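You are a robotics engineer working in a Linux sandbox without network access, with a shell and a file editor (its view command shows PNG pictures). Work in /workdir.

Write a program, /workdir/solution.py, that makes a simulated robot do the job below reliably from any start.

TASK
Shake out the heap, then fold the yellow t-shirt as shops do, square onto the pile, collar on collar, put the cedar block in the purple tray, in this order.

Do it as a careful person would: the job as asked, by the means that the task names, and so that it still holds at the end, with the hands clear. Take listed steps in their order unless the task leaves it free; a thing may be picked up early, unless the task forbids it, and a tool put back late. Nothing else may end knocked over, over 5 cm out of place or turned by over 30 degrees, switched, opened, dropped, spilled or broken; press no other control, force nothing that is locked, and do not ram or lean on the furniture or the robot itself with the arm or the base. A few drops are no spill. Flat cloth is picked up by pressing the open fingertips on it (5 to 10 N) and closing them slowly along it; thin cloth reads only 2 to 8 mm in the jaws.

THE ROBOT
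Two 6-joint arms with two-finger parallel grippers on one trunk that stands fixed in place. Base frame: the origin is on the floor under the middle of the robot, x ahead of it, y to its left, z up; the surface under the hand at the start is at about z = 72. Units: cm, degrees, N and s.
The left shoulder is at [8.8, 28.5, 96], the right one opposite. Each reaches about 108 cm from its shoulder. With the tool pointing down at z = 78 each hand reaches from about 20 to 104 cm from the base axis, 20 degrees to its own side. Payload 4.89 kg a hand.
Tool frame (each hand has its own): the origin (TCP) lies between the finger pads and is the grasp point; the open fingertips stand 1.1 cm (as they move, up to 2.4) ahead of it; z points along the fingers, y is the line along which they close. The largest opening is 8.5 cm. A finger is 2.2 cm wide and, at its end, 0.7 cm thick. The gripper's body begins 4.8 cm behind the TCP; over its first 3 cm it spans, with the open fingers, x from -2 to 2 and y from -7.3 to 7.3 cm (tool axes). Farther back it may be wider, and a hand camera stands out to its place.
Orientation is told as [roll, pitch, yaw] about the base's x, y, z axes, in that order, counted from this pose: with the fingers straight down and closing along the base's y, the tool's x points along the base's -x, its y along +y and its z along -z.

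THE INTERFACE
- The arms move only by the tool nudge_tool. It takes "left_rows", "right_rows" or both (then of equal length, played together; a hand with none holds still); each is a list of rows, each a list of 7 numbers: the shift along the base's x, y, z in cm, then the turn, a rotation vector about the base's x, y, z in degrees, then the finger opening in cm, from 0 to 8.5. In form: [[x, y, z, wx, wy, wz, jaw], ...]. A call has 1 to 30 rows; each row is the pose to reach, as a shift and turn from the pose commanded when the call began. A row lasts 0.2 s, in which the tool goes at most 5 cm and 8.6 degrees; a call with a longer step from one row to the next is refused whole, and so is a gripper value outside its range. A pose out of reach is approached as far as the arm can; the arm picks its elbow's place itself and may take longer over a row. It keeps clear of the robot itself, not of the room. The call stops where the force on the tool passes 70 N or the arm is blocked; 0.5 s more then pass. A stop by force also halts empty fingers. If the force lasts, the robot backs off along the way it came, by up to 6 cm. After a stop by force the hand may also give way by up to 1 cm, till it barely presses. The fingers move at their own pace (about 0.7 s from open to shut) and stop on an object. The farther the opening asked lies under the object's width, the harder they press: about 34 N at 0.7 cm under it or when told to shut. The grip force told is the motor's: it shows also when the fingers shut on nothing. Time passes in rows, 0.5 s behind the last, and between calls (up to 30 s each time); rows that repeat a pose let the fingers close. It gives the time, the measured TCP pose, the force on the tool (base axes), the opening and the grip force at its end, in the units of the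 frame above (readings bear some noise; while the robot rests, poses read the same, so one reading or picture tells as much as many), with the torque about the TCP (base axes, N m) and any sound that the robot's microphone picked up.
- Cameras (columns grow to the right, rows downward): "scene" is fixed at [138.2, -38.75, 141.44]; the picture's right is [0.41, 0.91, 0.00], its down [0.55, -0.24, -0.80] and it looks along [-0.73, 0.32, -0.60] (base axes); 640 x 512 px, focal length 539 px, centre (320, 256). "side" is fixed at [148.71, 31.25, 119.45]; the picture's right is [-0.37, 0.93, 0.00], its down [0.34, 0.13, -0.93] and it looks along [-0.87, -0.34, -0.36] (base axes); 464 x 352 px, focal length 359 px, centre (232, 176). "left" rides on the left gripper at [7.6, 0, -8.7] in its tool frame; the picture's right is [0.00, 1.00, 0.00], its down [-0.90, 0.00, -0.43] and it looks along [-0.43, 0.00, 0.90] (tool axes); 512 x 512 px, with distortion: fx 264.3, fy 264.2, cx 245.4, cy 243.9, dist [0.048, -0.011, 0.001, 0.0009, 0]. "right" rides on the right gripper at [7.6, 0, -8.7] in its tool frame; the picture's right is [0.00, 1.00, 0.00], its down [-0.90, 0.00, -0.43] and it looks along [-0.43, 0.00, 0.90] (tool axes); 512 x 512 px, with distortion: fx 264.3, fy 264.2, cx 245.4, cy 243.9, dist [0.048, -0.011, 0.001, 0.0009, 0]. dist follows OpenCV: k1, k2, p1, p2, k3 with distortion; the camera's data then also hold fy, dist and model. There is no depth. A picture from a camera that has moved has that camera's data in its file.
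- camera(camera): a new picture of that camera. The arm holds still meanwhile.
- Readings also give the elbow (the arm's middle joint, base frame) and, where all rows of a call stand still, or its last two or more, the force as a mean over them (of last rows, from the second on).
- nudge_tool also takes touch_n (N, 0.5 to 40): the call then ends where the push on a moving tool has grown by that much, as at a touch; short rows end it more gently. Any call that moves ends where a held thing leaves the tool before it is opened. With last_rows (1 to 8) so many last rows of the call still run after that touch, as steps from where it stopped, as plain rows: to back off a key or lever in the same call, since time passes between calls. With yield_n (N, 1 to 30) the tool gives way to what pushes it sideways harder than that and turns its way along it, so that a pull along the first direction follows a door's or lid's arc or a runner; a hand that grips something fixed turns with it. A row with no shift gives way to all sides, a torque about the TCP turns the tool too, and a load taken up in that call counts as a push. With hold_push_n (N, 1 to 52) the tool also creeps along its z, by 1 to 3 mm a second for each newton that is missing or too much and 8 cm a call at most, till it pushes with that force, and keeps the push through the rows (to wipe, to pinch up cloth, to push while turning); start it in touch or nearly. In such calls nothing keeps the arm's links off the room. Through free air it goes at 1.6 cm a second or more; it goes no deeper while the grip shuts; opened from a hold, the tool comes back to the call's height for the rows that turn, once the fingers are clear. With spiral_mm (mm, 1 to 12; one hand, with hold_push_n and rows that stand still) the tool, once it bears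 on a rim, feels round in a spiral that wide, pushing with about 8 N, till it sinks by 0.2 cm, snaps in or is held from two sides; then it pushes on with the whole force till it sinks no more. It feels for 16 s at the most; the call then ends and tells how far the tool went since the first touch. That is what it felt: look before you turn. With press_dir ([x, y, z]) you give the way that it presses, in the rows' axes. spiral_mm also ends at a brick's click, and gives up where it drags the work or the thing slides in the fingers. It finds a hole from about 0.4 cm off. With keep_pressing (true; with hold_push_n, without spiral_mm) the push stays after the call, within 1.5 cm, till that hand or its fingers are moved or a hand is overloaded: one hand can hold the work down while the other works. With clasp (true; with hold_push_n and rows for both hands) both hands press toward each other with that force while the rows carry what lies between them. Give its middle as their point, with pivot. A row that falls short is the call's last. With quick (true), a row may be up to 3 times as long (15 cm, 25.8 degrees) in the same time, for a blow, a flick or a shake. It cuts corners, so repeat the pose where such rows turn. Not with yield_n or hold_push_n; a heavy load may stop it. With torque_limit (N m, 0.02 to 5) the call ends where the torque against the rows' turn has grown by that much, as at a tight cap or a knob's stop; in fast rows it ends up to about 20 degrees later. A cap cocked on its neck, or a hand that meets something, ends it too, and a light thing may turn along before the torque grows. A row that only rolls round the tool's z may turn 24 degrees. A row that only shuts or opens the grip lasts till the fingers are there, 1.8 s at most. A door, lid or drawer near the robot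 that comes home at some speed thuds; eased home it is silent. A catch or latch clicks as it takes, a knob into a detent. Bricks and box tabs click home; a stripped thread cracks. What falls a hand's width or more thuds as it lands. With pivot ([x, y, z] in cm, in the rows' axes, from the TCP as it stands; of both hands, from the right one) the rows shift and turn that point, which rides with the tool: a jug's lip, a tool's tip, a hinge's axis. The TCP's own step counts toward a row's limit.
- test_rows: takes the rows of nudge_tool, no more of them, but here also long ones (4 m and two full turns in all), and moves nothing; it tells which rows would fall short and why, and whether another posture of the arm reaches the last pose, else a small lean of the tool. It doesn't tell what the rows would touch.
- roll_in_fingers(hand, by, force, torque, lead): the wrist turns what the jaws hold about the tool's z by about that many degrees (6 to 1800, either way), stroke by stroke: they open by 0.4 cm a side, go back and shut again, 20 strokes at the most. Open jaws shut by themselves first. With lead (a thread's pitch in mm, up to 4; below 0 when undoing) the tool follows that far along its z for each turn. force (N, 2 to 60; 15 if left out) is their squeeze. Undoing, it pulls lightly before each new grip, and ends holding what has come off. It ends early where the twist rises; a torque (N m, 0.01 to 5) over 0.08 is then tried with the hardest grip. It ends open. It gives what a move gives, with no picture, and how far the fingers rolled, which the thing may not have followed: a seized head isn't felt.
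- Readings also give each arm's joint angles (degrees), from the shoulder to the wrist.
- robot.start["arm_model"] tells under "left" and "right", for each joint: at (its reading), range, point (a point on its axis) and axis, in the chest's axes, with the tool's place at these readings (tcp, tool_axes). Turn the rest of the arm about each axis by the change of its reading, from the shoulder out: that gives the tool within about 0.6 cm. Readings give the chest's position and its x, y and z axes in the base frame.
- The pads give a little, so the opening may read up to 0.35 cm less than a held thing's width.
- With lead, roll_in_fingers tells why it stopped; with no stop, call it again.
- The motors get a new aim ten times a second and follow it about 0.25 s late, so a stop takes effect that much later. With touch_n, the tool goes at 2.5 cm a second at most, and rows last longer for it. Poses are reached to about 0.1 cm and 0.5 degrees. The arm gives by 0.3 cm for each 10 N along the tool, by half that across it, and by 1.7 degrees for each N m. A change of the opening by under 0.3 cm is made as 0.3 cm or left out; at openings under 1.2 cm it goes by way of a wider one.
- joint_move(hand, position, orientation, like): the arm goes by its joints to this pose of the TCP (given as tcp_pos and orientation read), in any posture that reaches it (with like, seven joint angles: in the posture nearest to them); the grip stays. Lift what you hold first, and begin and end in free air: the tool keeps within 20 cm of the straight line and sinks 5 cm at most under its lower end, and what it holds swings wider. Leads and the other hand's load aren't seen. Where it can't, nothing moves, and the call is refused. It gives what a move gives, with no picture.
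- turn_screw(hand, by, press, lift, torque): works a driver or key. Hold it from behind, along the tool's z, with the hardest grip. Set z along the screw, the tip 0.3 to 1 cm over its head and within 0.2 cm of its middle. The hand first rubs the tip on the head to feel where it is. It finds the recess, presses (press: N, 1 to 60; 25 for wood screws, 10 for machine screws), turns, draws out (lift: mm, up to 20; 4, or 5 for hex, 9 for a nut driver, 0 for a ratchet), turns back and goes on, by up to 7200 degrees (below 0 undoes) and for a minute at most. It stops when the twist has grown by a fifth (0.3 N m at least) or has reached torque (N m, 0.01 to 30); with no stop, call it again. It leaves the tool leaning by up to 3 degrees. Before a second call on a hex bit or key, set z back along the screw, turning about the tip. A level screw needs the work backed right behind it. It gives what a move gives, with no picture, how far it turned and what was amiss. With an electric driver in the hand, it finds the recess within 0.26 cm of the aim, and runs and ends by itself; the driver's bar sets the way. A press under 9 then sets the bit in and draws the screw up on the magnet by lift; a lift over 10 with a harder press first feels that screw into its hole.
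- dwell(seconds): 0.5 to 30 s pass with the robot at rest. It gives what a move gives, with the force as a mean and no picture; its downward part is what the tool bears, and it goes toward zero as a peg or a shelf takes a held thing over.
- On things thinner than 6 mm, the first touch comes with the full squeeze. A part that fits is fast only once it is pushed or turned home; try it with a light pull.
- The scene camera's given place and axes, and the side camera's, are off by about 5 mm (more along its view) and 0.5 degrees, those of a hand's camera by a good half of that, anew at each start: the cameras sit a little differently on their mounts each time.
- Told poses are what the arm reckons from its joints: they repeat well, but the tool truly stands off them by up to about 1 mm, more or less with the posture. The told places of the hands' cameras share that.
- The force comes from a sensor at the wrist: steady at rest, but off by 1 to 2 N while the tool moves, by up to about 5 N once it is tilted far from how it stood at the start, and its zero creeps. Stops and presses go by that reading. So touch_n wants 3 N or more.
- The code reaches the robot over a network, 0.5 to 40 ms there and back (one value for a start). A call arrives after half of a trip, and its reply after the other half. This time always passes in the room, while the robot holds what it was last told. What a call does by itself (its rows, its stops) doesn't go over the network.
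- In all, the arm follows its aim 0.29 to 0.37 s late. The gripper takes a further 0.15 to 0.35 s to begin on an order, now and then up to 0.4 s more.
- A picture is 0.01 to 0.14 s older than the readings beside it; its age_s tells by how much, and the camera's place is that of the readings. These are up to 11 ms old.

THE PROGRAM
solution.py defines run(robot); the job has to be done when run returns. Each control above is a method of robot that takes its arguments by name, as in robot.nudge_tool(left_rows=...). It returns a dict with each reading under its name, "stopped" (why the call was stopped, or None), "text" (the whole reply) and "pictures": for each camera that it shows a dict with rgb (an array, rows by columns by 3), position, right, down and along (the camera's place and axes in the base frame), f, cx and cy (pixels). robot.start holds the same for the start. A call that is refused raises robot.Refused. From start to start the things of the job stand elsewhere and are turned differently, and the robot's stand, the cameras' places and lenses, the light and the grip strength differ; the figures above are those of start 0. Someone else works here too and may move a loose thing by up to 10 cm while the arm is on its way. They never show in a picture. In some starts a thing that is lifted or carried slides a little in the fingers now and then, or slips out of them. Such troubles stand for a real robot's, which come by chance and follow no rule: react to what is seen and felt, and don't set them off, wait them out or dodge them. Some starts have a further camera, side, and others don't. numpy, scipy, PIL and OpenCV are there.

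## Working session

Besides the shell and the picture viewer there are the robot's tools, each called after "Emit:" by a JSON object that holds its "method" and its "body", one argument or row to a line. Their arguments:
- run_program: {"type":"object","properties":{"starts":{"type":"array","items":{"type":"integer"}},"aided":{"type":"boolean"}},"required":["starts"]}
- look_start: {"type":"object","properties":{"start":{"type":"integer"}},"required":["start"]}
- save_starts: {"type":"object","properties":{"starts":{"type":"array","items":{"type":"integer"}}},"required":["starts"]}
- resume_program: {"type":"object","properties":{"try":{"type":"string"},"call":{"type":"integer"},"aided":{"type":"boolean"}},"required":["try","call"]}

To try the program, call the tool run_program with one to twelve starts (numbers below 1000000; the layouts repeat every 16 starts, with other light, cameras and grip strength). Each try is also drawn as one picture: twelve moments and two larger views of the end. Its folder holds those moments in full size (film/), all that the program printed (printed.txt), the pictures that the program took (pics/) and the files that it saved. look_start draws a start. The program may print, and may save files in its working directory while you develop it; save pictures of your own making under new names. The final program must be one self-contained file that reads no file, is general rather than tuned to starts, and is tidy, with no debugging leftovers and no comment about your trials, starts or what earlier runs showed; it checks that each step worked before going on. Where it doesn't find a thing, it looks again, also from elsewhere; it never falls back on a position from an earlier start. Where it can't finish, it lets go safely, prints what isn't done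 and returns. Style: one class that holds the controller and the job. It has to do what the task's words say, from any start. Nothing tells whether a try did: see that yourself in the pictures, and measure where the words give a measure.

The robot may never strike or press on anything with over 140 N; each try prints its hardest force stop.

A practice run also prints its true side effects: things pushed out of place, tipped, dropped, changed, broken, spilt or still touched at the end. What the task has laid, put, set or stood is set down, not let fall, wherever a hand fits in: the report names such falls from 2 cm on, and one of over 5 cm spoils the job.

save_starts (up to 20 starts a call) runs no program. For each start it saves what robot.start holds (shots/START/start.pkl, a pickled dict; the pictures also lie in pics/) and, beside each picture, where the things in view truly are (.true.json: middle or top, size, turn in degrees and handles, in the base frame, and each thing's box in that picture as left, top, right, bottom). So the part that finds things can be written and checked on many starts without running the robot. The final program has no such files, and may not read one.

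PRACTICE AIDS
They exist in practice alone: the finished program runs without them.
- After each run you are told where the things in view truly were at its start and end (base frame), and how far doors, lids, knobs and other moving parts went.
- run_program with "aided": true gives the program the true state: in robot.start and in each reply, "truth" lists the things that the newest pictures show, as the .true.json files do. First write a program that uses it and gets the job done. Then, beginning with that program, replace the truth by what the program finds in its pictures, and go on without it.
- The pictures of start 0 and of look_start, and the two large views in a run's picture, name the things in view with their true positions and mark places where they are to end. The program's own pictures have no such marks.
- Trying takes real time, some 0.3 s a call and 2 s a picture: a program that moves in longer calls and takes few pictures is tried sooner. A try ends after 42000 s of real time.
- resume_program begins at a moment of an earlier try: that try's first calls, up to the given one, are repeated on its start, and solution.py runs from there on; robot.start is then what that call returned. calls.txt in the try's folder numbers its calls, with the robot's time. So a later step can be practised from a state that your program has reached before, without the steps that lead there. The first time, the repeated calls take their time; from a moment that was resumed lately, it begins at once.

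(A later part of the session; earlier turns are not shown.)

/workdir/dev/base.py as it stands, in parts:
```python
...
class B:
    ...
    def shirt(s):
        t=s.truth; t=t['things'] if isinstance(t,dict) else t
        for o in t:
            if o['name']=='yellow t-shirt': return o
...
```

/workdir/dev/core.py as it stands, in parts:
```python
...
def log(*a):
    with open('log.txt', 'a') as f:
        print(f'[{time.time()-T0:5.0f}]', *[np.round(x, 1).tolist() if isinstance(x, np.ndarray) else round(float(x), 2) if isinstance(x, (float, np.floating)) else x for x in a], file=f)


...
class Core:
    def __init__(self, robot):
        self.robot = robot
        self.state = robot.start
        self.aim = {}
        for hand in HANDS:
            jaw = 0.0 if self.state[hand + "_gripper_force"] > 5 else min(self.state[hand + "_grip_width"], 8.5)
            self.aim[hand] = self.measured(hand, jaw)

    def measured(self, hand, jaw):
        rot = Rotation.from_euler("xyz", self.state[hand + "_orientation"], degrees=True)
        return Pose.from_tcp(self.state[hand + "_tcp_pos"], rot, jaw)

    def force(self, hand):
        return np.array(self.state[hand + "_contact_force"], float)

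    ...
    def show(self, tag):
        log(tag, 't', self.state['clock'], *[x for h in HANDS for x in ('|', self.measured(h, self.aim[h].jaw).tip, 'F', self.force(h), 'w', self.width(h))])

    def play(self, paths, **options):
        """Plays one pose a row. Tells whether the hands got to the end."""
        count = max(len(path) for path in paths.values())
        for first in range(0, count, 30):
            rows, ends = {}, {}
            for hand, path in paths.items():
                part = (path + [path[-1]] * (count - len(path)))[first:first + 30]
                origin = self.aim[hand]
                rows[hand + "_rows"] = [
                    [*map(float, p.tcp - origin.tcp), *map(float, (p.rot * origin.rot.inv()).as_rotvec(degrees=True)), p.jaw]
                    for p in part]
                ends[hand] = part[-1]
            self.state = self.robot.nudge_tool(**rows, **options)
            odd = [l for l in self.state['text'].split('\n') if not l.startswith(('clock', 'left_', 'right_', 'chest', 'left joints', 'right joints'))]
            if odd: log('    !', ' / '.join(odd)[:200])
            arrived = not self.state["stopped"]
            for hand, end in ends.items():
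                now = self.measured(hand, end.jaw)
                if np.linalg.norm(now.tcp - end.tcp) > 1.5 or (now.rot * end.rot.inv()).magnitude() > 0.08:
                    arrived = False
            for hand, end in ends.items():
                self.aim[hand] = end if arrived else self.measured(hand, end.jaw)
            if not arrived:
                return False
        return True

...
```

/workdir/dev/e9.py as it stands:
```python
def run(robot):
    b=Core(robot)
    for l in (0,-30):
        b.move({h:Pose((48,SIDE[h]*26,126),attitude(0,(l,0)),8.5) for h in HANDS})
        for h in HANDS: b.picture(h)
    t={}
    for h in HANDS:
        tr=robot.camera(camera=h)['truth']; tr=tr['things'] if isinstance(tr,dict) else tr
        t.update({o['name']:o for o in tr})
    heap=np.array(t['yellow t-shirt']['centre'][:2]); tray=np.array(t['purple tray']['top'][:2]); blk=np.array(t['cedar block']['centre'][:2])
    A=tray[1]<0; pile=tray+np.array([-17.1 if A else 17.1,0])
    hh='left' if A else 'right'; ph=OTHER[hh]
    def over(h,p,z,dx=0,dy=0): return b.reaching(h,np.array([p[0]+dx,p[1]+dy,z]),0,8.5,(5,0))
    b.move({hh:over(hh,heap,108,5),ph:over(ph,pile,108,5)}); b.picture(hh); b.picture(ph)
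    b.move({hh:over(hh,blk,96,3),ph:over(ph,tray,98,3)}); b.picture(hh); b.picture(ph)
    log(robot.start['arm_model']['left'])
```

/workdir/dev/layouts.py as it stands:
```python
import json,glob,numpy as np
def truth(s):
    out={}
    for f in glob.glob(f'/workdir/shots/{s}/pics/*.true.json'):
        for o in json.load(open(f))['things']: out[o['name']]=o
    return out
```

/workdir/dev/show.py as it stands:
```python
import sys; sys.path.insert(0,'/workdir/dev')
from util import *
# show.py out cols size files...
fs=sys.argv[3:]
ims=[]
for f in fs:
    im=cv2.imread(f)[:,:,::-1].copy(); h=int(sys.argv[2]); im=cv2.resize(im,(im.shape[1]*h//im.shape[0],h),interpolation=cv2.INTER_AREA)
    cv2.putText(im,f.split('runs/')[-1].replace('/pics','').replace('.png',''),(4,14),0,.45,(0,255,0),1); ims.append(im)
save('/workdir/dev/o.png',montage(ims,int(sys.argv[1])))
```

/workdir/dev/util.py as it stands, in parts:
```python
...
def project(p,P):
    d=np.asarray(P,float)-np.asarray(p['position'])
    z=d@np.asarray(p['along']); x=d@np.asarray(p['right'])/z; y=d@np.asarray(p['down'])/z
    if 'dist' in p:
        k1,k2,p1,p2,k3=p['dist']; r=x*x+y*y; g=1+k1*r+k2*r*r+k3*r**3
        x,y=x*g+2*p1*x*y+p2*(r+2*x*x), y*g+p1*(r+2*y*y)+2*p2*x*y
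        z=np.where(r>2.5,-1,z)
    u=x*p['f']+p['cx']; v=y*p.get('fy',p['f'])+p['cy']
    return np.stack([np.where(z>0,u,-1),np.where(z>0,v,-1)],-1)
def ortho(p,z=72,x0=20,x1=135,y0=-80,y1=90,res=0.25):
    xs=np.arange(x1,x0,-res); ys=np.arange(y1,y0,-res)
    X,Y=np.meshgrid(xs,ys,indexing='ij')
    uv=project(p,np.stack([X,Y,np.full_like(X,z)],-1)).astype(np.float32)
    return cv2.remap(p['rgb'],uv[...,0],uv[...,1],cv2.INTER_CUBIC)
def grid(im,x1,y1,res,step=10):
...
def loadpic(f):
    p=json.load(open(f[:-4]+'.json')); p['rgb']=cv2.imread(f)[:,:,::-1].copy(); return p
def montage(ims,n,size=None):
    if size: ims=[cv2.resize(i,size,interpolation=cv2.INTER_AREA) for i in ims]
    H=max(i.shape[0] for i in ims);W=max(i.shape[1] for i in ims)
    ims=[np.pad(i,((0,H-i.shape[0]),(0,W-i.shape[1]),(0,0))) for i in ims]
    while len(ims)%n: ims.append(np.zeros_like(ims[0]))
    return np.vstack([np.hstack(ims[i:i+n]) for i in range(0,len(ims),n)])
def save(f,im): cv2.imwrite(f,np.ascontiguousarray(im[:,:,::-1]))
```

```bash
cd /workdir; ls runs/010_start0/pics | grep png; cat runs/010_start0/log.txt | cut -c1-1500; python3 dev/show.py 4 380 $(ls runs/010_start0/pics/*.png | grep -v 000_ | sed -n '1,4p;7,10p') $(ls runs/010_start10/pics/*.png | grep -v 000_ | sed -n '1,4p')
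```

```text
000_left.png
000_right.png
000_scene.png
000_side.png
002_left.png
003_right.png
005_left.png
006_right.png
007_left.png
008_right.png
011_left.png
012_right.png
014_left.png
015_right.png
[   14] {'at': [-11.55, 7.02, 0.0, 90.55, 97.56, 89.97, -11.54], 'range': [[-170.0, 170.0], [-95.0, 112.0], [0.0, 0.0], [2.0, 164.0], [-66.0, 273.0], [-170.0, 170.0], [-175.0, 175.0]], 'point': [[6.0, 42.0, 0.0], [8.76, 28.48, 0.0], [8.76, 28.48, 0.0], [11.23, 42.35, 42.18], [49.3, 50.14, 37.02], [51.84, 37.69, 37.02], [61.64, 39.69, 27.02]], 'axis': [[0.0, 0.0, -1.0], [-0.2003, 0.9797, 0.0], [0.0, 0.0, 0.0], [-0.2003, 0.9797, 0.0], [0.2003, -0.9797, 0.0], [0.9797, 0.2003, -0.0002], [0.0001, 0.0005, 1.0]], 'slides': [False, False, False, False, False, False, False], 'tcp': [61.64, 39.69, 12.81], 'tool_axes': [[-1.0, -0.0003, 0.0001], [-0.0003, 1.0, -0.0005], [-0.0001, -0.0005, -1.0]]}
```

View /workdir/dev/o.png

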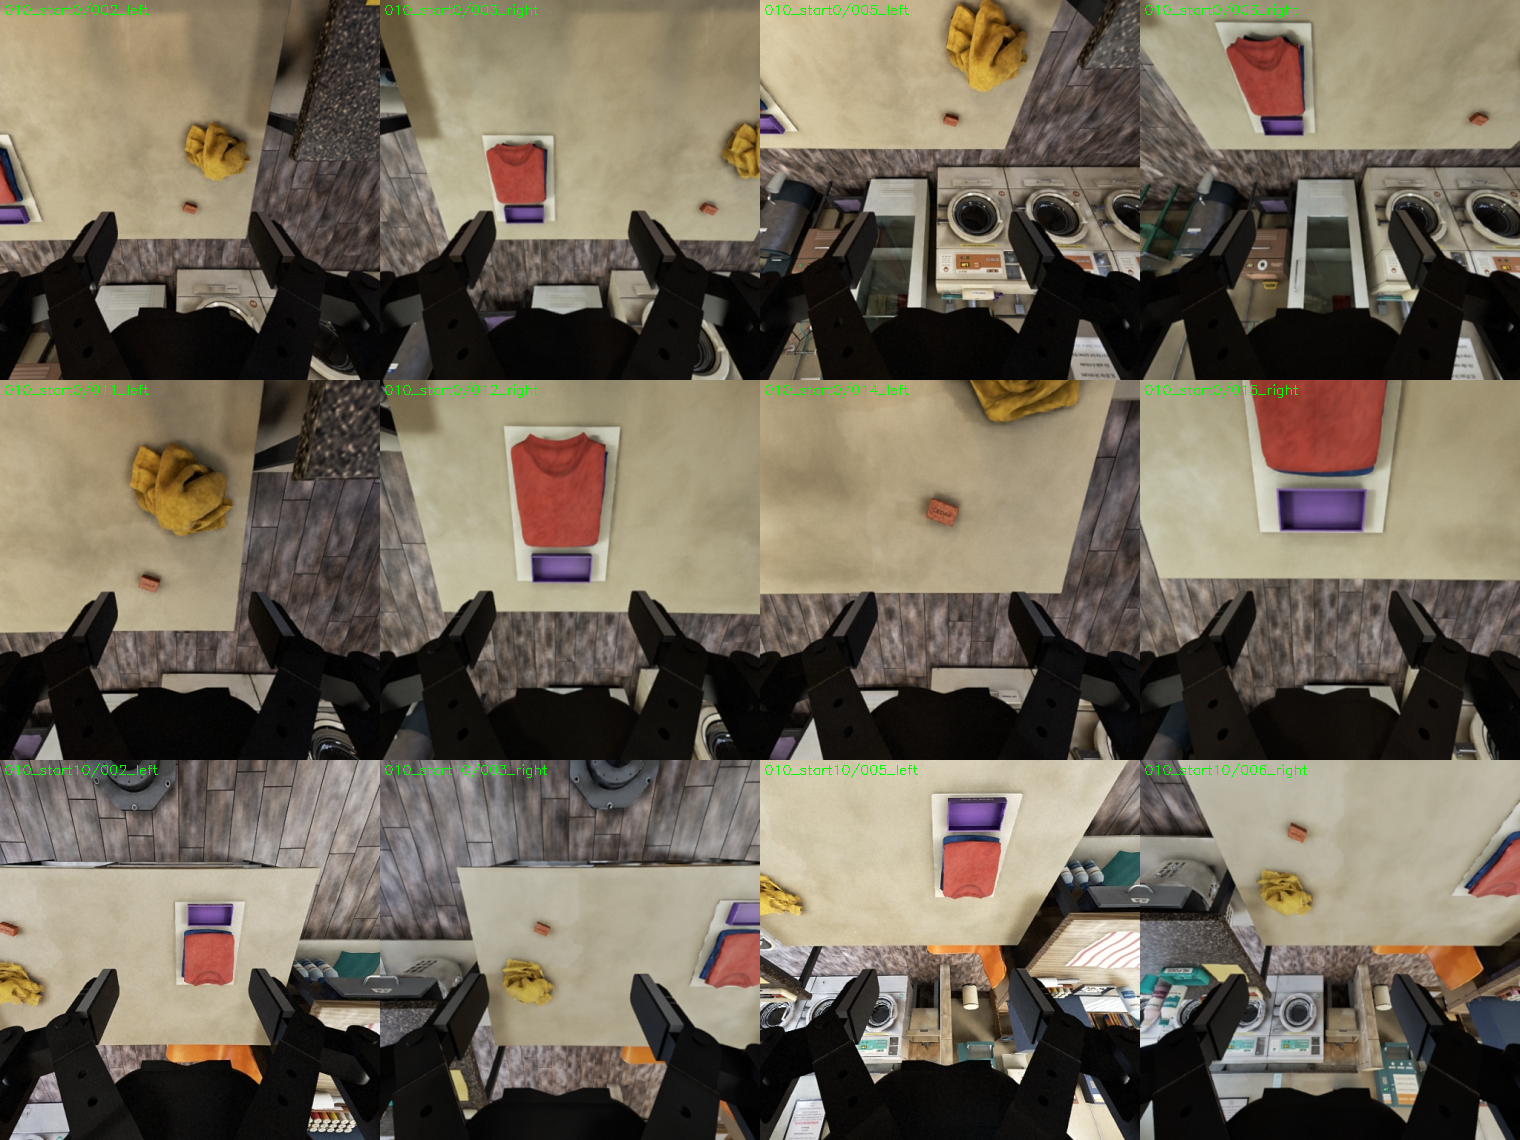

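```bash
cd /workdir; cat > dev/t1.py <<'E'
import sys; sys.path.insert(0,'dev')
from util import *
def view(p,z,X,Y):
    P=np.stack([X,Y,np.full_like(X,z)],-1); d=P-np.array(p['position']); a=d@p['along']; x=d@p['right']/a; y=d@p['down']/a
    uv=project(p,P).astype(np.float32)
    ok=(a>0)&(uv[...,0]>2)&(uv[...,0]<509)&(uv[...,1]>2)&((y<0.1)|((abs(x)<.27)&(y<.55)))
    return cv2.remap(p['rgb'],uv[...,0],uv[...,1],cv2.INTER_LINEAR),np.where(ok,np.linalg.norm(d,axis=-1),1e9)
ims=[]
X,Y=np.meshgrid(np.arange(135,10,-.4),np.arange(95,-90,-.4),indexing='ij')
for s in [0,1,2,3,4,5,6,9,10,11,13,14]:
    fs=[f for f in sorted(glob.glob(f'runs/010_start{s}/pics/*.png')) if '000_' not in f][:4]
    v=[view(loadpic(f),72,X,Y) for f in fs]
    k=np.argmin([b for a,b in v],0); im=np.take_along_axis(np.array([a for a,b in v]),k[None,...,None],0)[0]
    im[np.min([b for a,b in v],0)>1e8]=0
    im=grid(im,135,95,.4,20); cv2.putText(im,str(s),(200,40),0,.7,(0,255,0),2); ims.append(im)
save('dev/o.png',montage(ims,3))
E
python3 dev/t1.py
```

```text
(no output)
```

View /workdir/dev/o.png

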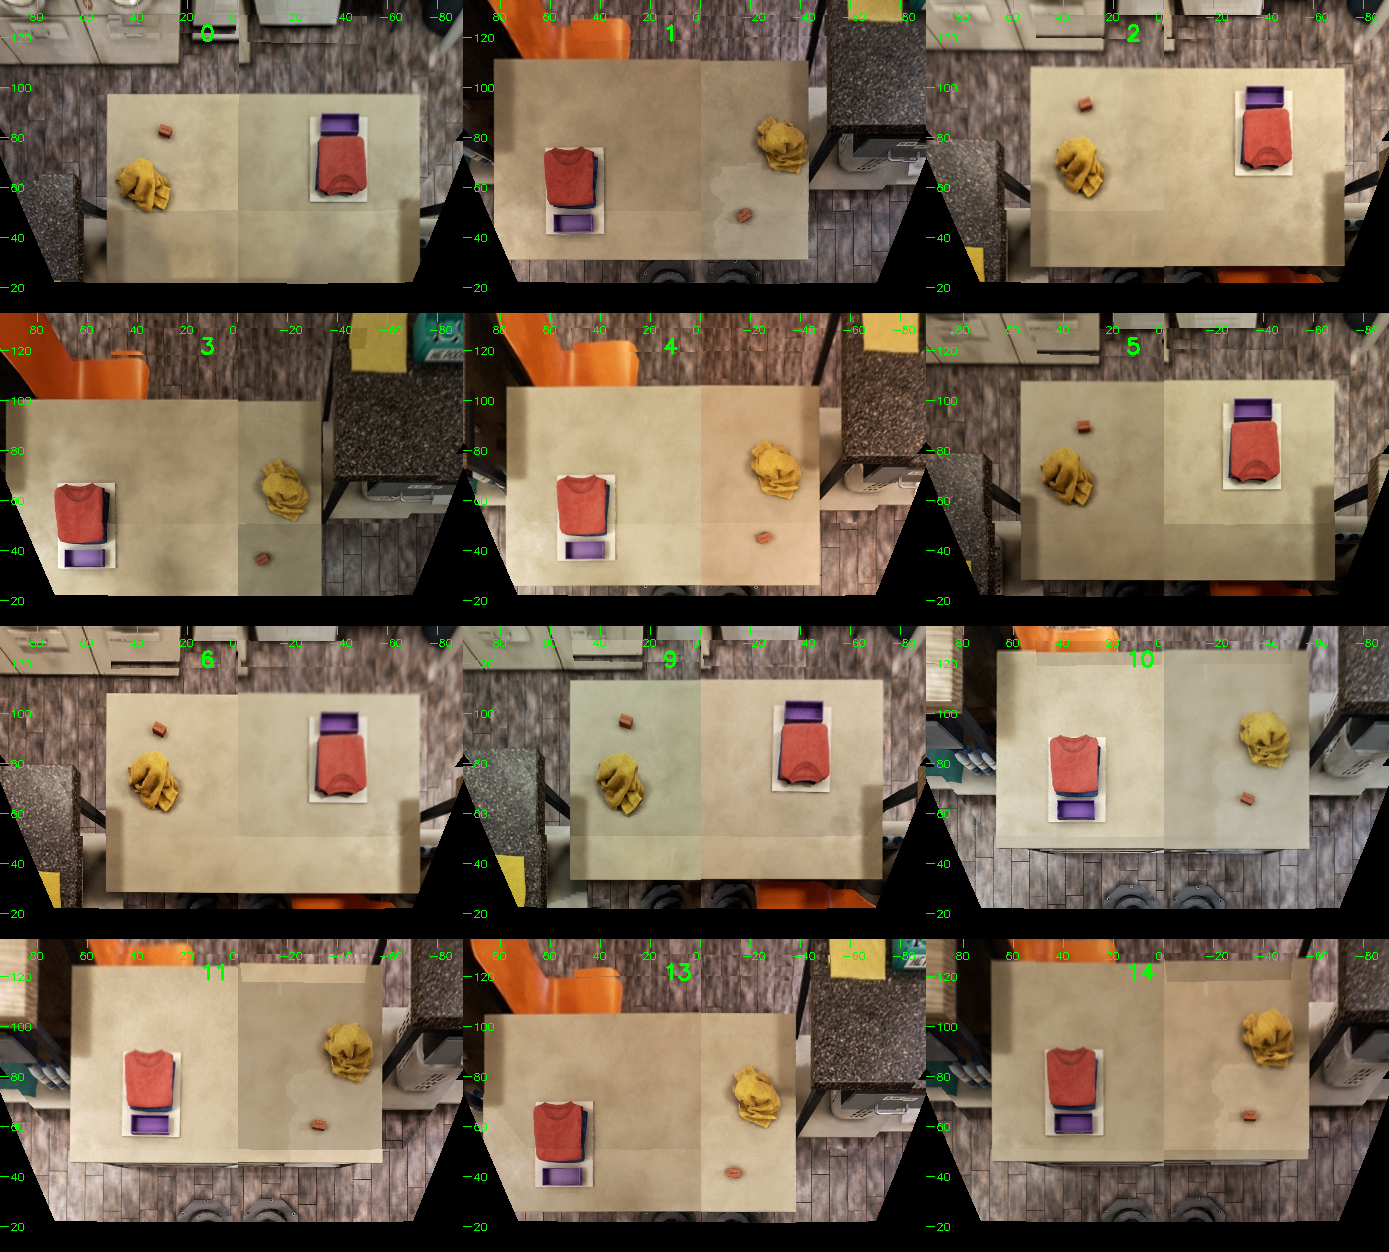

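```bash
cd /workdir; ls runs/005_start0/pics | grep png | tail -3; cat > dev/t2.py <<'E'
import sys; sys.path.insert(0,'dev')
from util import *
from layouts import truth
def patch(p,c,z,r):
    X,Y=np.meshgrid(np.arange(-r,r,.2)+c[0],np.arange(-r,r,.2)+c[1]); uv=project(p,np.stack([X,Y,np.full_like(X,z)],-1)).astype(np.float32)
    if uv.min()<0 or uv[...,0].max()>511 or uv[...,1].max()>290: return None
    return cv2.remap(p['rgb'],uv[...,0],uv[...,1],cv2.INTER_LINEAR).reshape(-1,3).astype(float)+4
ch=lambda a:np.stack([np.log(a[:,0]/a[:,1]),np.log(a[:,2]/a[:,1]),np.log(a[:,1])],1)
np.set_printoptions(precision=2,suppress=True,linewidth=200)
for s in [0,1,2,3,4,5,6,9,10,11,13,14]:
    t=truth(s); tray=np.array(t['purple tray']['top'][:2]); pile=tray+np.array([-17.1 if tray[1]<0 else 17.1,0])
    for f in [f for f in sorted(glob.glob(f'runs/010_start{s}/pics/*.png')) if '000_' not in f][2:4]:
        p=loadpic(f); T=ch(patch(p,(75,5 if 'left' in f else -5),72,8)); m=np.median(T,0); out=f'{s:2d} T{np.round(m,2)} sd{T.std(0)}'
        for n,c,z,r in (('Y',t['yellow t-shirt']['centre'],76,6),('R',pile,76.7,6),('P',tray,73,2),('B',t['cedar block']['centre'],74,1)):
            a=patch(p,c,z,r)
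            if a is not None: a=ch(a)-m; out+=f' {n}{np.median(a,0)}'+(f'{np.percentile(a[:,:2],[2,98],axis=0).T.ravel()}' if n in 'Y' else '')
        print(out)
f=sorted(glob.glob('runs/005_start0/pics/*right.png'))[-1]
save('dev/o.png',grid(ortho(loadpic(f),72.3,42,92,-25,25,.05),92,25,.05,5))
E
python3 dev/t2.py
```

```text
031_side.png
035_scene.png
036_right.png
 0 T[ 0.08 -0.22  5.19] sd[0.01 0.01 0.03] Y[ 0.23 -0.77 -0.38][ 0.09  0.53 -1.53 -0.28] B[ 0.43 -0.13 -0.53]
 0 T[ 0.06 -0.21  5.07] sd[0.01 0.01 0.03] R[ 0.77  0.04 -0.81] P[ 0.27  0.81 -0.64] B[ 0.44 -0.1  -0.53]
 1 T[ 0.18 -0.25  4.85] sd[0.01 0.01 0.04] R[ 0.81  0.05 -0.83]
 1 T[ 0.13 -0.22  4.91] sd[0.01 0.02 0.04] Y[ 0.16 -0.71 -0.14][ 0.09  0.33 -1.48 -0.35]
 2 T[ 0.1  -0.24  5.21] sd[0.01 0.01 0.03] Y[ 0.23 -0.79 -0.39][ 0.1   0.47 -1.63 -0.48] P[ 0.25  0.75 -0.61] B[ 0.44 -0.15 -0.54]
 2 T[ 0.11 -0.25  5.23] sd[0.01 0.01 0.03] R[ 0.73  0.03 -0.72] P[ 0.3   0.81 -0.73] B[ 0.41 -0.13 -0.49]
 3 T[ 0.12 -0.25  5.02] sd[0.01 0.01 0.03]
 3 T[ 0.09 -0.27  4.92] sd[0.04 0.17 0.09] Y[ 0.16 -0.71 -0.16][ 0.08  0.29 -1.22 -0.39]
 4 T[ 0.1  -0.24  5.24] sd[0.01 0.01 0.02] R[ 0.72 -0.01 -0.74]
 4 T[ 0.18 -0.27  5.16] sd[0.01 0.01 0.02] Y[ 0.1  -0.65 -0.08][ 0.05  0.33 -1.08 -0.18]
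 5 T[ 0.12 -0.27  4.98] sd[0.01 0.01 0.02] Y[ 0.24 -0.82 -0.42][ 0.1   0.58 -1.71 -0.47] P[ 0.3   0.81 -0.72] B[ 0.44 -0.15 -0.49]
 5 T[ 0.09 -0.25  5.18] sd[0.01 0.01 0.03] R[ 0.76  0.01 -0.76] P[ 0.31  0.81 -0.74] B[ 0.38 -0.1  -0.42]
 6 T[ 0.11 -0.22  5.23] sd[0.01 0.01 0.02] Y[ 0.23 -0.8  -0.37][ 0.08  0.63 -1.96 -0.46] P[ 0.28  0.71 -0.56] B[ 0.44 -0.17 -0.51]
 6 T[ 0.08 -0.2   5.19] sd[0.01 0.01 0.02] R[ 0.68 -0.   -0.68] P[ 0.34  0.78 -0.69] B[ 0.42 -0.14 -0.47]
 9 T[ 0.02 -0.2   5.14] sd[0.01 0.01 0.02] Y[ 0.24 -0.82 -0.42][ 0.09  0.48 -1.74 -0.46] P[ 0.27  0.76 -0.7 ] B[ 0.4  -0.16 -0.45]
 9 T[ 0.11 -0.18  5.18] sd[0.01 0.01 0.02] R[ 0.71  0.   -0.72] P[ 0.31  0.79 -0.74] B[ 0.39 -0.13 -0.43]
10 T[ 0.05 -0.14  5.33] sd[0.01 0.01 0.02] R[ 0.67 -0.01 -0.72] P[ 0.3   0.74 -0.74]
10 T[ 0.04 -0.13  5.18] sd[0.   0.01 0.02] Y[ 0.12 -0.67 -0.13][ 0.06  0.33 -1.46 -0.42] B[ 0.45 -0.22 -0.53]
11 T[ 0.1  -0.18  5.27] sd[0.01 0.01 0.02] R[ 0.67  0.   -0.68] P[ 0.33  0.76 -0.71]
11 T[ 0.11 -0.21  5.07] sd[0.01 0.01 0.02] Y[ 0.14 -0.7  -0.17][ 0.07  0.45 -1.79 -0.31] B[ 0.43 -0.21 -0.45]
13 T[ 0.16 -0.24  5.09] sd[0.01 0.01 0.03] R[ 0.77  0.03 -0.88]
13 T[ 0.13 -0.24  5.17] sd[0.02 0.03 0.09] Y[ 0.14 -0.65 -0.12][ 0.06  0.33 -1.16 -0.36]
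14 T[ 0.13 -0.24  5.  ] sd[0.01 0.01 0.03] R[ 0.77  0.03 -0.83] P[ 0.3   0.86 -0.81]
14 T[ 0.15 -0.24  5.06] sd[0.01 0.01 0.02] Y[ 0.2  -0.76 -0.36][ 0.09  0.4  -1.89 -0.44] B[ 0.5  -0.18 -0.57]
```

View /workdir/dev/o.png

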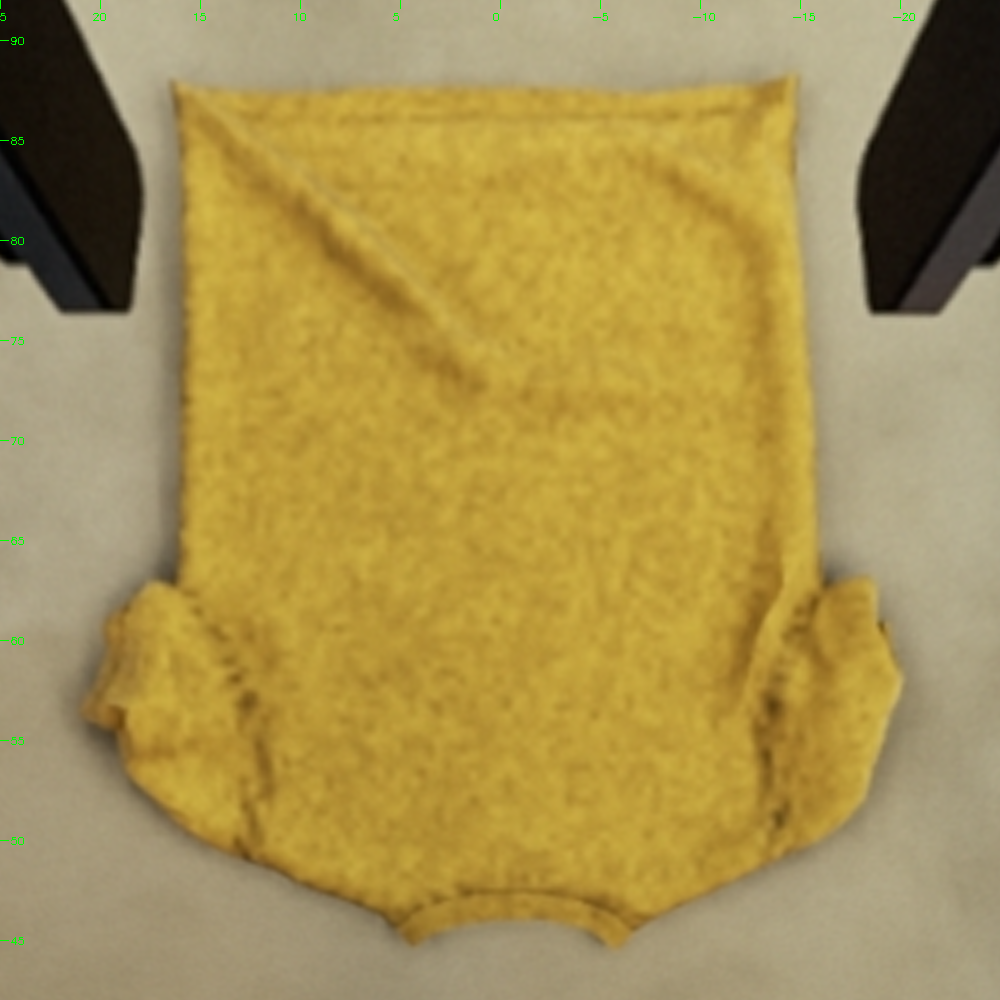

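```bash
cd /workdir; python3 - <<'E'
import sys; sys.path.insert(0,'dev')
from util import *
a=grid(ortho(loadpic('runs/004_start0/pics/013_right.png'),73,40,58,-10,14,.04),58,14,.04,2)
b=grid(ortho(loadpic('runs/005_start0/pics/036_right.png'),72.3,40,58,-13,11,.04),58,11,.04,2)
c=grid(ortho(loadpic('runs/010_start0/pics/012_right.png'),76.7,52,82,-54,-27,.045),82,-27,.045,2)
f=[f for f in sorted(glob.glob('runs/010_start10/pics/*left.png'))][-2]
d=grid(ortho(loadpic(f),76.7,63,93,22,49,.045),93,49,.045,2)
save('dev/o.png',np.vstack([montage([a,b],2)[:, :1200],montage([c,d],2)[:, :1200]]))
E
```

```text
(no output)
```

View /workdir/dev/o.png

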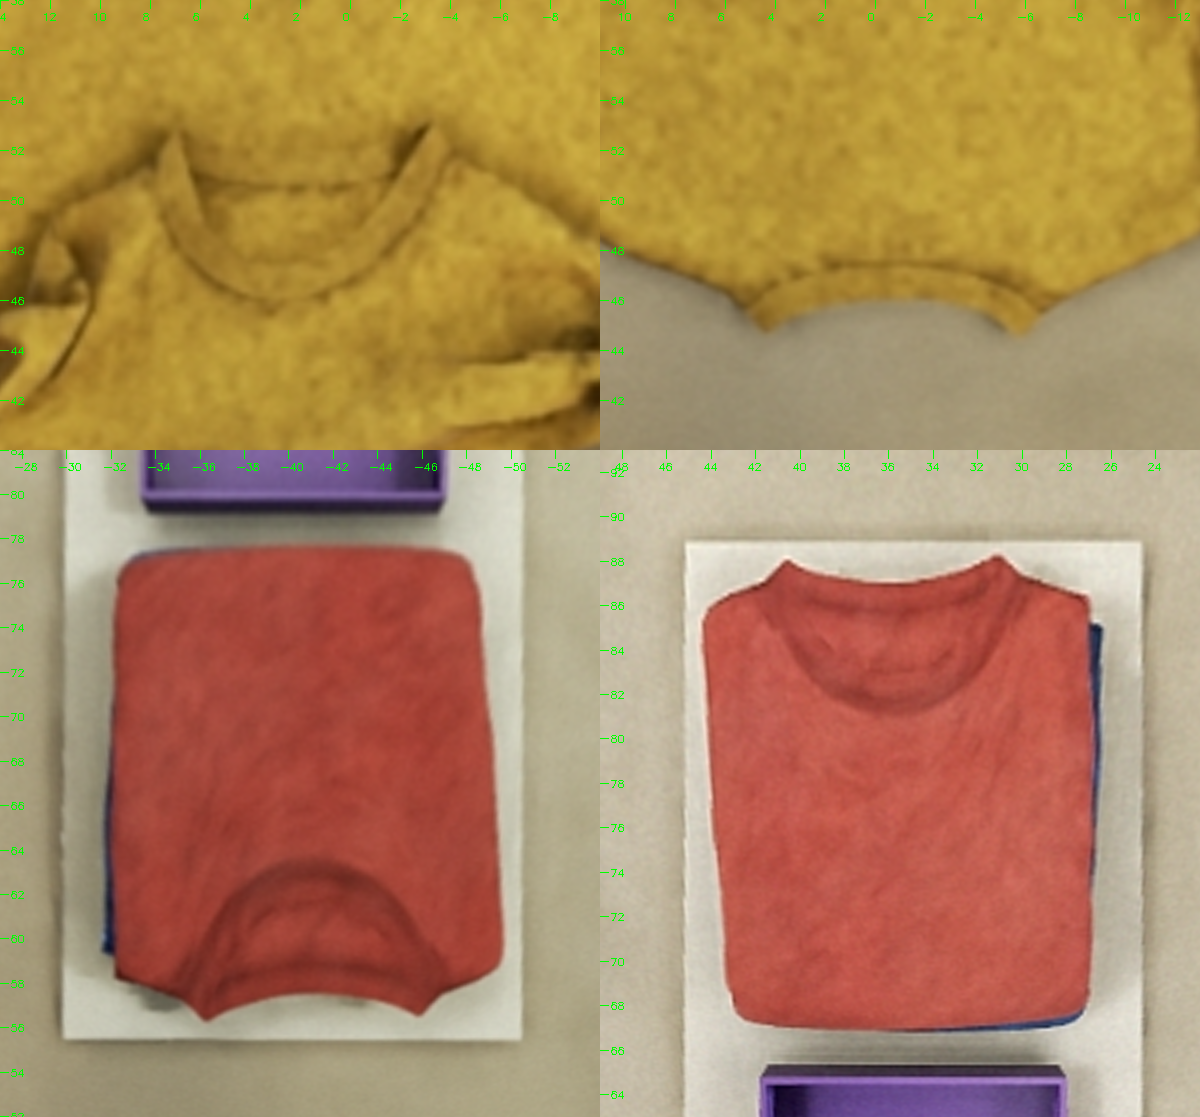

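```bash
cd /workdir; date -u; cat > dev/main.py <<'E'
"""Shakes out a t-shirt, folds it as shops do, lays it on the pile and puts the block in the tray."""
import itertools

import cv2
import numpy as np
from scipy import ndimage, optimize
from scipy.spatial.transform import Rotation

HANDS = ("left", "right")
SIDE = {"left": 1.0, "right": -1.0}
OTHER = {"left": "right", "right": "left"}
BASE = {hand: np.array([6.0, 42.0 * SIDE[hand], 96.0]) for hand in HANDS}
TABLE = 72.0
AHEAD = np.array([1.0, 0.0])
UP = np.array([0.0, 0.0, 1.0])
TOOL_DOWN = np.diag([-1.0, 1.0, -1.0])

# A pose is a vector: the point between the fingertips, the yaw, the wrist's lean (x, y) and the opening.
TIP, XY, YAW, LEAN, JAW = slice(0, 3), slice(0, 2), 3, slice(4, 6), 6

# Pictures are redrawn on a level map of the room.
CELL = 0.25
CORNER = np.array([10.0, -95.0])
GRID = CORNER + CELL * np.stack(np.meshgrid(np.arange(500), np.arange(780), indexing="ij"), -1)

# Half of the flat shirt's outline, as (along from the hem, across from the middle).
SHIRT = np.array([(0, 0), (0, 15.5), (25, 16), (25.2, 18), (29, 19.8), (34, 18.8), (37, 15), (38, 13),
                  (41.6, 6.5), (42.8, 5.2), (41.8, 2.5), (41.6, 0)])
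LENGTH = SHIRT[:, 0].max()
HEM = 2 * SHIRT[1, 1]


def unit(v):
    v = np.asarray(v, float)
    return v / (np.linalg.norm(v, axis=-1, keepdims=True) + 1e-9)


def across(v):
    """The level vector turned a quarter to the left."""
    return np.array([-v[1], v[0]])


def heading(v):
    return float(np.degrees(np.arctan2(v[1], v[0])))


def direction(angle):
    return np.array([np.cos(np.radians(angle)), np.sin(np.radians(angle))])


def nearest(angle, to, period=360.0):
    """The angle, shifted by whole periods as near as can be to another."""
    return to + (angle - to + period / 2) % period - period / 2


def pose(xy, height, yaw=0.0, lean=(0.0, 0.0), jaw=0.0):
    return np.array([xy[0], xy[1], TABLE + height, yaw, lean[0], lean[1], jaw], float)


def shifted(p, xy=(0.0, 0.0), up=0.0, jaw=None):
    p = p + [xy[0], xy[1], up, 0, 0, 0, 0]
    if jaw is not None:
        p[JAW] = jaw
    return p


def rotation(p):
    return Rotation.from_rotvec([-p[5], p[4], 0.0], degrees=True) * Rotation.from_rotvec(UP * p[YAW], degrees=True)


def backward(p):
    """The unit vector from the fingertips to the wrist."""
    tilt = np.radians(np.hypot(p[4], p[5]))
    return np.append(unit(p[LEAN]) * np.sin(tilt), np.cos(tilt))


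def tcp(p):
    finger = np.sqrt(5.7 ** 2 - (max(p[JAW], 1.0) / 2 - 0.5) ** 2) - 3.2
    return p[TIP] + backward(p) * finger


def cells(points):
    """Map coordinates of level points, for sampling."""
    return np.moveaxis((np.asarray(points) - CORNER) / CELL, -1, 0)


def sample(image, points):
    return ndimage.map_coordinates(image, cells(points), order=1, mode="nearest")


def resampled(ring, step):
    """Evenly spaced points round a closed outline."""
    ring = np.vstack([ring, ring[:1]])
    run = np.append(0.0, np.cumsum(np.linalg.norm(np.diff(ring, axis=0), axis=1)))
    stops = np.linspace(0.0, run[-1], max(int(run[-1] / step), 8), endpoint=False)
    return np.stack([np.interp(stops, run, ring[:, k]) for k in (0, 1)], 1)


def outline(mask):
    """The outline of a region, counter-clockwise, a point every 0.4 cm."""
    rings = cv2.findContours(mask.astype(np.uint8), cv2.RETR_EXTERNAL, cv2.CHAIN_APPROX_NONE)[0]
    ring = CORNER + CELL * max(rings, key=len)[:, 0, ::-1]
    if cv2.contourArea(ring.astype(np.float32), oriented=True) < 0:
        ring = ring[::-1]
    return resampled(ndimage.gaussian_filter1d(ring, 1.0, axis=0, mode="wrap"), 0.4)


def regions(mask, least, most=np.inf):
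    """The connected regions with an area between two bounds (square cm), the largest first."""
    labels, _ = ndimage.label(mask)
    areas = np.bincount(labels.ravel())[1:] * CELL ** 2
    return [ndimage.binary_fill_holes(labels == k + 1) for k in np.argsort(-areas) if least <= areas[k] <= most]


def rectangle(mask):
    """A region's middle, its long axis, its length and its width."""
    box = cv2.boxPoints(cv2.minAreaRect(GRID[mask].astype(np.float32))).astype(float)
    short, long = sorted((box[1] - box[0], box[2] - box[1]), key=np.linalg.norm)
    return box.mean(0), unit(long), np.linalg.norm(long), np.linalg.norm(short)


def hull(mask):
    filled = np.zeros(mask.shape, np.uint8)
    cv2.fillConvexPoly(filled, cv2.convexHull(cv2.findNonZero(mask.astype(np.uint8))), 1)
    return filled > 0


def depth_in(mask):
    """How far each cell lies inside a region (cm)."""
    return cv2.distanceTransform(mask.astype(np.uint8), cv2.DIST_L2, cv2.DIST_MASK_PRECISE) * CELL


def placed(frame, points):
    """Points given as (along, across) in a frame (x, y, heading), on the table."""
    along = direction(frame[2])
    return frame[:2] + np.asarray(points, float) @ np.array([along, across(along)])


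def local(frame, points):
    along = direction(frame[2])
    return (points - frame[:2]) @ np.array([along, across(along)]).T


class ShirtFolder:
    """The controller of both arms, and the job."""

    def __init__(self, robot):
        self.robot = robot
        self.state = robot.start
        self.aim = {hand: self.measured(hand, pose(AHEAD, 0, jaw=min(self.width(hand), 8.5))) for hand in HANDS}
        self.table = (np.abs(GRID[..., 0] - 68) < 18) & (np.abs(GRID[..., 1]) < 25)
        self.room = self.pile = self.tray = self.block = self.shirt = None

    # ---- the arms

    def width(self, hand):
        return self.state[hand + "_grip_width"]

    def force(self, hand):
        return np.array(self.state[hand + "_contact_force"], float)

    def measured(self, hand, like):
        """The hand's pose as it reads, with the opening of another pose and its yaw near that one's."""
        turn = Rotation.from_euler("xyz", self.state[hand + "_orientation"], degrees=True)
        axis = turn.apply(UP)
        p = pose(AHEAD, 0, lean=unit(axis[:2]) * np.degrees(np.arccos(min(axis[2], 1.0))), jaw=like[JAW])
        p[YAW] = nearest((rotation(p).inv() * turn).as_rotvec(degrees=True)[2], like[YAW])
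        p[TIP] += self.state[hand + "_tcp_pos"] - tcp(p)
        return p

    @staticmethod
    def joints(hand, p):
        """The arm's wrist, the knuckle before it, its plane's normal and its span from the base."""
        tool = -backward(p)
        wrist = tcp(p) - 24.2 * tool
        flat = (wrist - BASE[hand])[:2]
        angle = heading(flat) + SIDE[hand] * np.degrees(np.arcsin(min(1.0, 13.4 / np.linalg.norm(flat))))
        left = np.append(across(direction(angle)), 0.0)
        knuckle = wrist - 10.0 * unit(np.cross(tool, left))
        return wrist, knuckle, left, knuckle + 13.4 * SIDE[hand] * left - BASE[hand]

    def spare(self, hand, p):
        """How much reach the arm has left (cm)."""
        return 81.6 - np.linalg.norm(self.joints(hand, p)[3])

    def twist(self, hand, p):
        """The angle of the arm's last joint."""
        wrist, knuckle, left, _ = self.joints(hand, p)
        link, facing = unit(wrist - knuckle), rotation(p).apply([1.0, 0.0, 0.0])
        angle = np.degrees(np.arctan2(np.cross(link, facing) @ backward(p), link @ facing))
        return nearest(angle, p[YAW] - heading(left) + 90)

    def links(self, hand, p):
        """The arm as a chain of balls: their middles and radii."""
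        wrist, knuckle, left, span = self.joints(hand, p)
        base, inward, link = BASE[hand], -SIDE[hand] * left, unit(wrist - knuckle)
        length = np.linalg.norm(span)
        along = np.clip((length ** 2 + 42.5 ** 2 - 39.2 ** 2) / (2 * length), -42.5, 42.5)
        elbow = base + unit(span) * along + np.cross(unit(span), left) * np.sqrt(42.5 ** 2 - along ** 2)
        lens_side, closing, tool = (rotation(p).as_matrix() @ TOOL_DOWN).T
        palm = tcp(p) - 7.5 * tool
        spread = closing * (1.5 + 0.42 * p[JAW])
        lens = palm + 7.6 * lens_side - 2.5 * tool
        parts = [(base + 13.8 * inward, elbow + 13.8 * inward, 6.0), (elbow, base + span, 5.0),
                 (base + span, knuckle + inward, 5.0), (knuckle - link, wrist + link, 5.0),
                 (wrist - tool, palm - 3 * tool, 4.8), (palm - spread, palm + spread, 2.6),
                 (lens, lens - 2 * tool, 3.2), (palm, p[TIP] - 1.5 * tool, 1.5 + 0.4 * p[JAW])]
        steps = np.linspace(0, 1, 12)[:, None]
        return np.vstack([a + steps * (b - a) for a, b, _ in parts]), np.repeat([r for *_, r in parts], len(steps))

    def gap(self, poses):
        """The least gap between the two arms (cm)."""
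        (p, r), (q, s) = (self.links(hand, poses[hand]) for hand in HANDS)
        return float((np.linalg.norm(p[:, None] - q[None], axis=2) - r[:, None] - s[None]).min())

    def margin(self, ways):
        """How well the arms can follow their ways together; below 0 they can't."""
        worst = np.inf
        for left, right in zip(ways["left"], ways["right"]):
            poses = {"left": left, "right": right}
            worst = min(worst, self.gap(poses))
            for hand, p in poses.items():
                worst = min(worst, 20 * self.spare(hand, p), (168 - abs(self.twist(hand, p))) / 2)
        return worst

    def reaching(self, hand, p, toward=None):
        """The pose, leant toward the arm's base no more than its reach needs."""
        if self.spare(hand, p) >= 0.6:
            return p
        toward = unit(BASE[hand][:2] - p[XY]) if toward is None else toward
        leant = p.copy()
        leant[LEAN] = 75.0 * toward
        low, high = 0.0, 1.0
        for _ in range(7):
            share = (low + high) / 2
            low, high = (low, share) if self.spare(hand, p + share * (leant - p)) >= 0.6 else (share, high)
        return p + high * (leant - p)

    def play(self, paths, **options):
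        """Plays one pose a row, and tells whether the hands got to the end."""
        count = max(len(path) for path in paths.values())
        for first in range(0, count, 30):
            rows, ends = {}, {}
            for hand, path in paths.items():
                part = (path + [path[-1]] * (count - len(path)))[first:first + 30]
                origin, undo = tcp(self.aim[hand]), rotation(self.aim[hand]).inv()
                rows[hand + "_rows"] = [np.r_[tcp(p) - origin, (rotation(p) * undo).as_rotvec(degrees=True),
                                              np.clip(p[JAW], 0.0, 8.5)].tolist() for p in part]
                ends[hand] = part[-1]
            self.state = self.robot.nudge_tool(**rows, **options)
            self.odd()  # dev
            found = {hand: self.measured(hand, end) for hand, end in ends.items()}
            arrived = not self.state["stopped"] and all(
                np.linalg.norm(found[hand][TIP] - end[TIP]) < 1.8 and np.abs(found[hand] - end)[3:6].max() < 7
                for hand, end in ends.items())
            self.aim.update(ends if arrived else found)
            if not arrived:
                return False
        return True

    def rows(self, ways, step=4.8, turn=8.3):
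        """Cuts the hands' ways (poses or lists of poses, passed together) into rows."""
        ways = {hand: way if isinstance(way, list) else [way] for hand, way in ways.items()}
        paths = {hand: [self.aim[hand]] for hand in ways}
        for k in range(max(len(way) for way in ways.values())):
            legs = {hand: (paths[hand][-1], way[min(k, len(way) - 1)]) for hand, way in ways.items()}
            for count in itertools.count(1):
                if all(self.short(a, b, count, step, turn) for a, b in legs.values()):
                    break
            for hand, (a, b) in legs.items():
                paths[hand] += list(np.linspace(a, b, count + 1)[1:])
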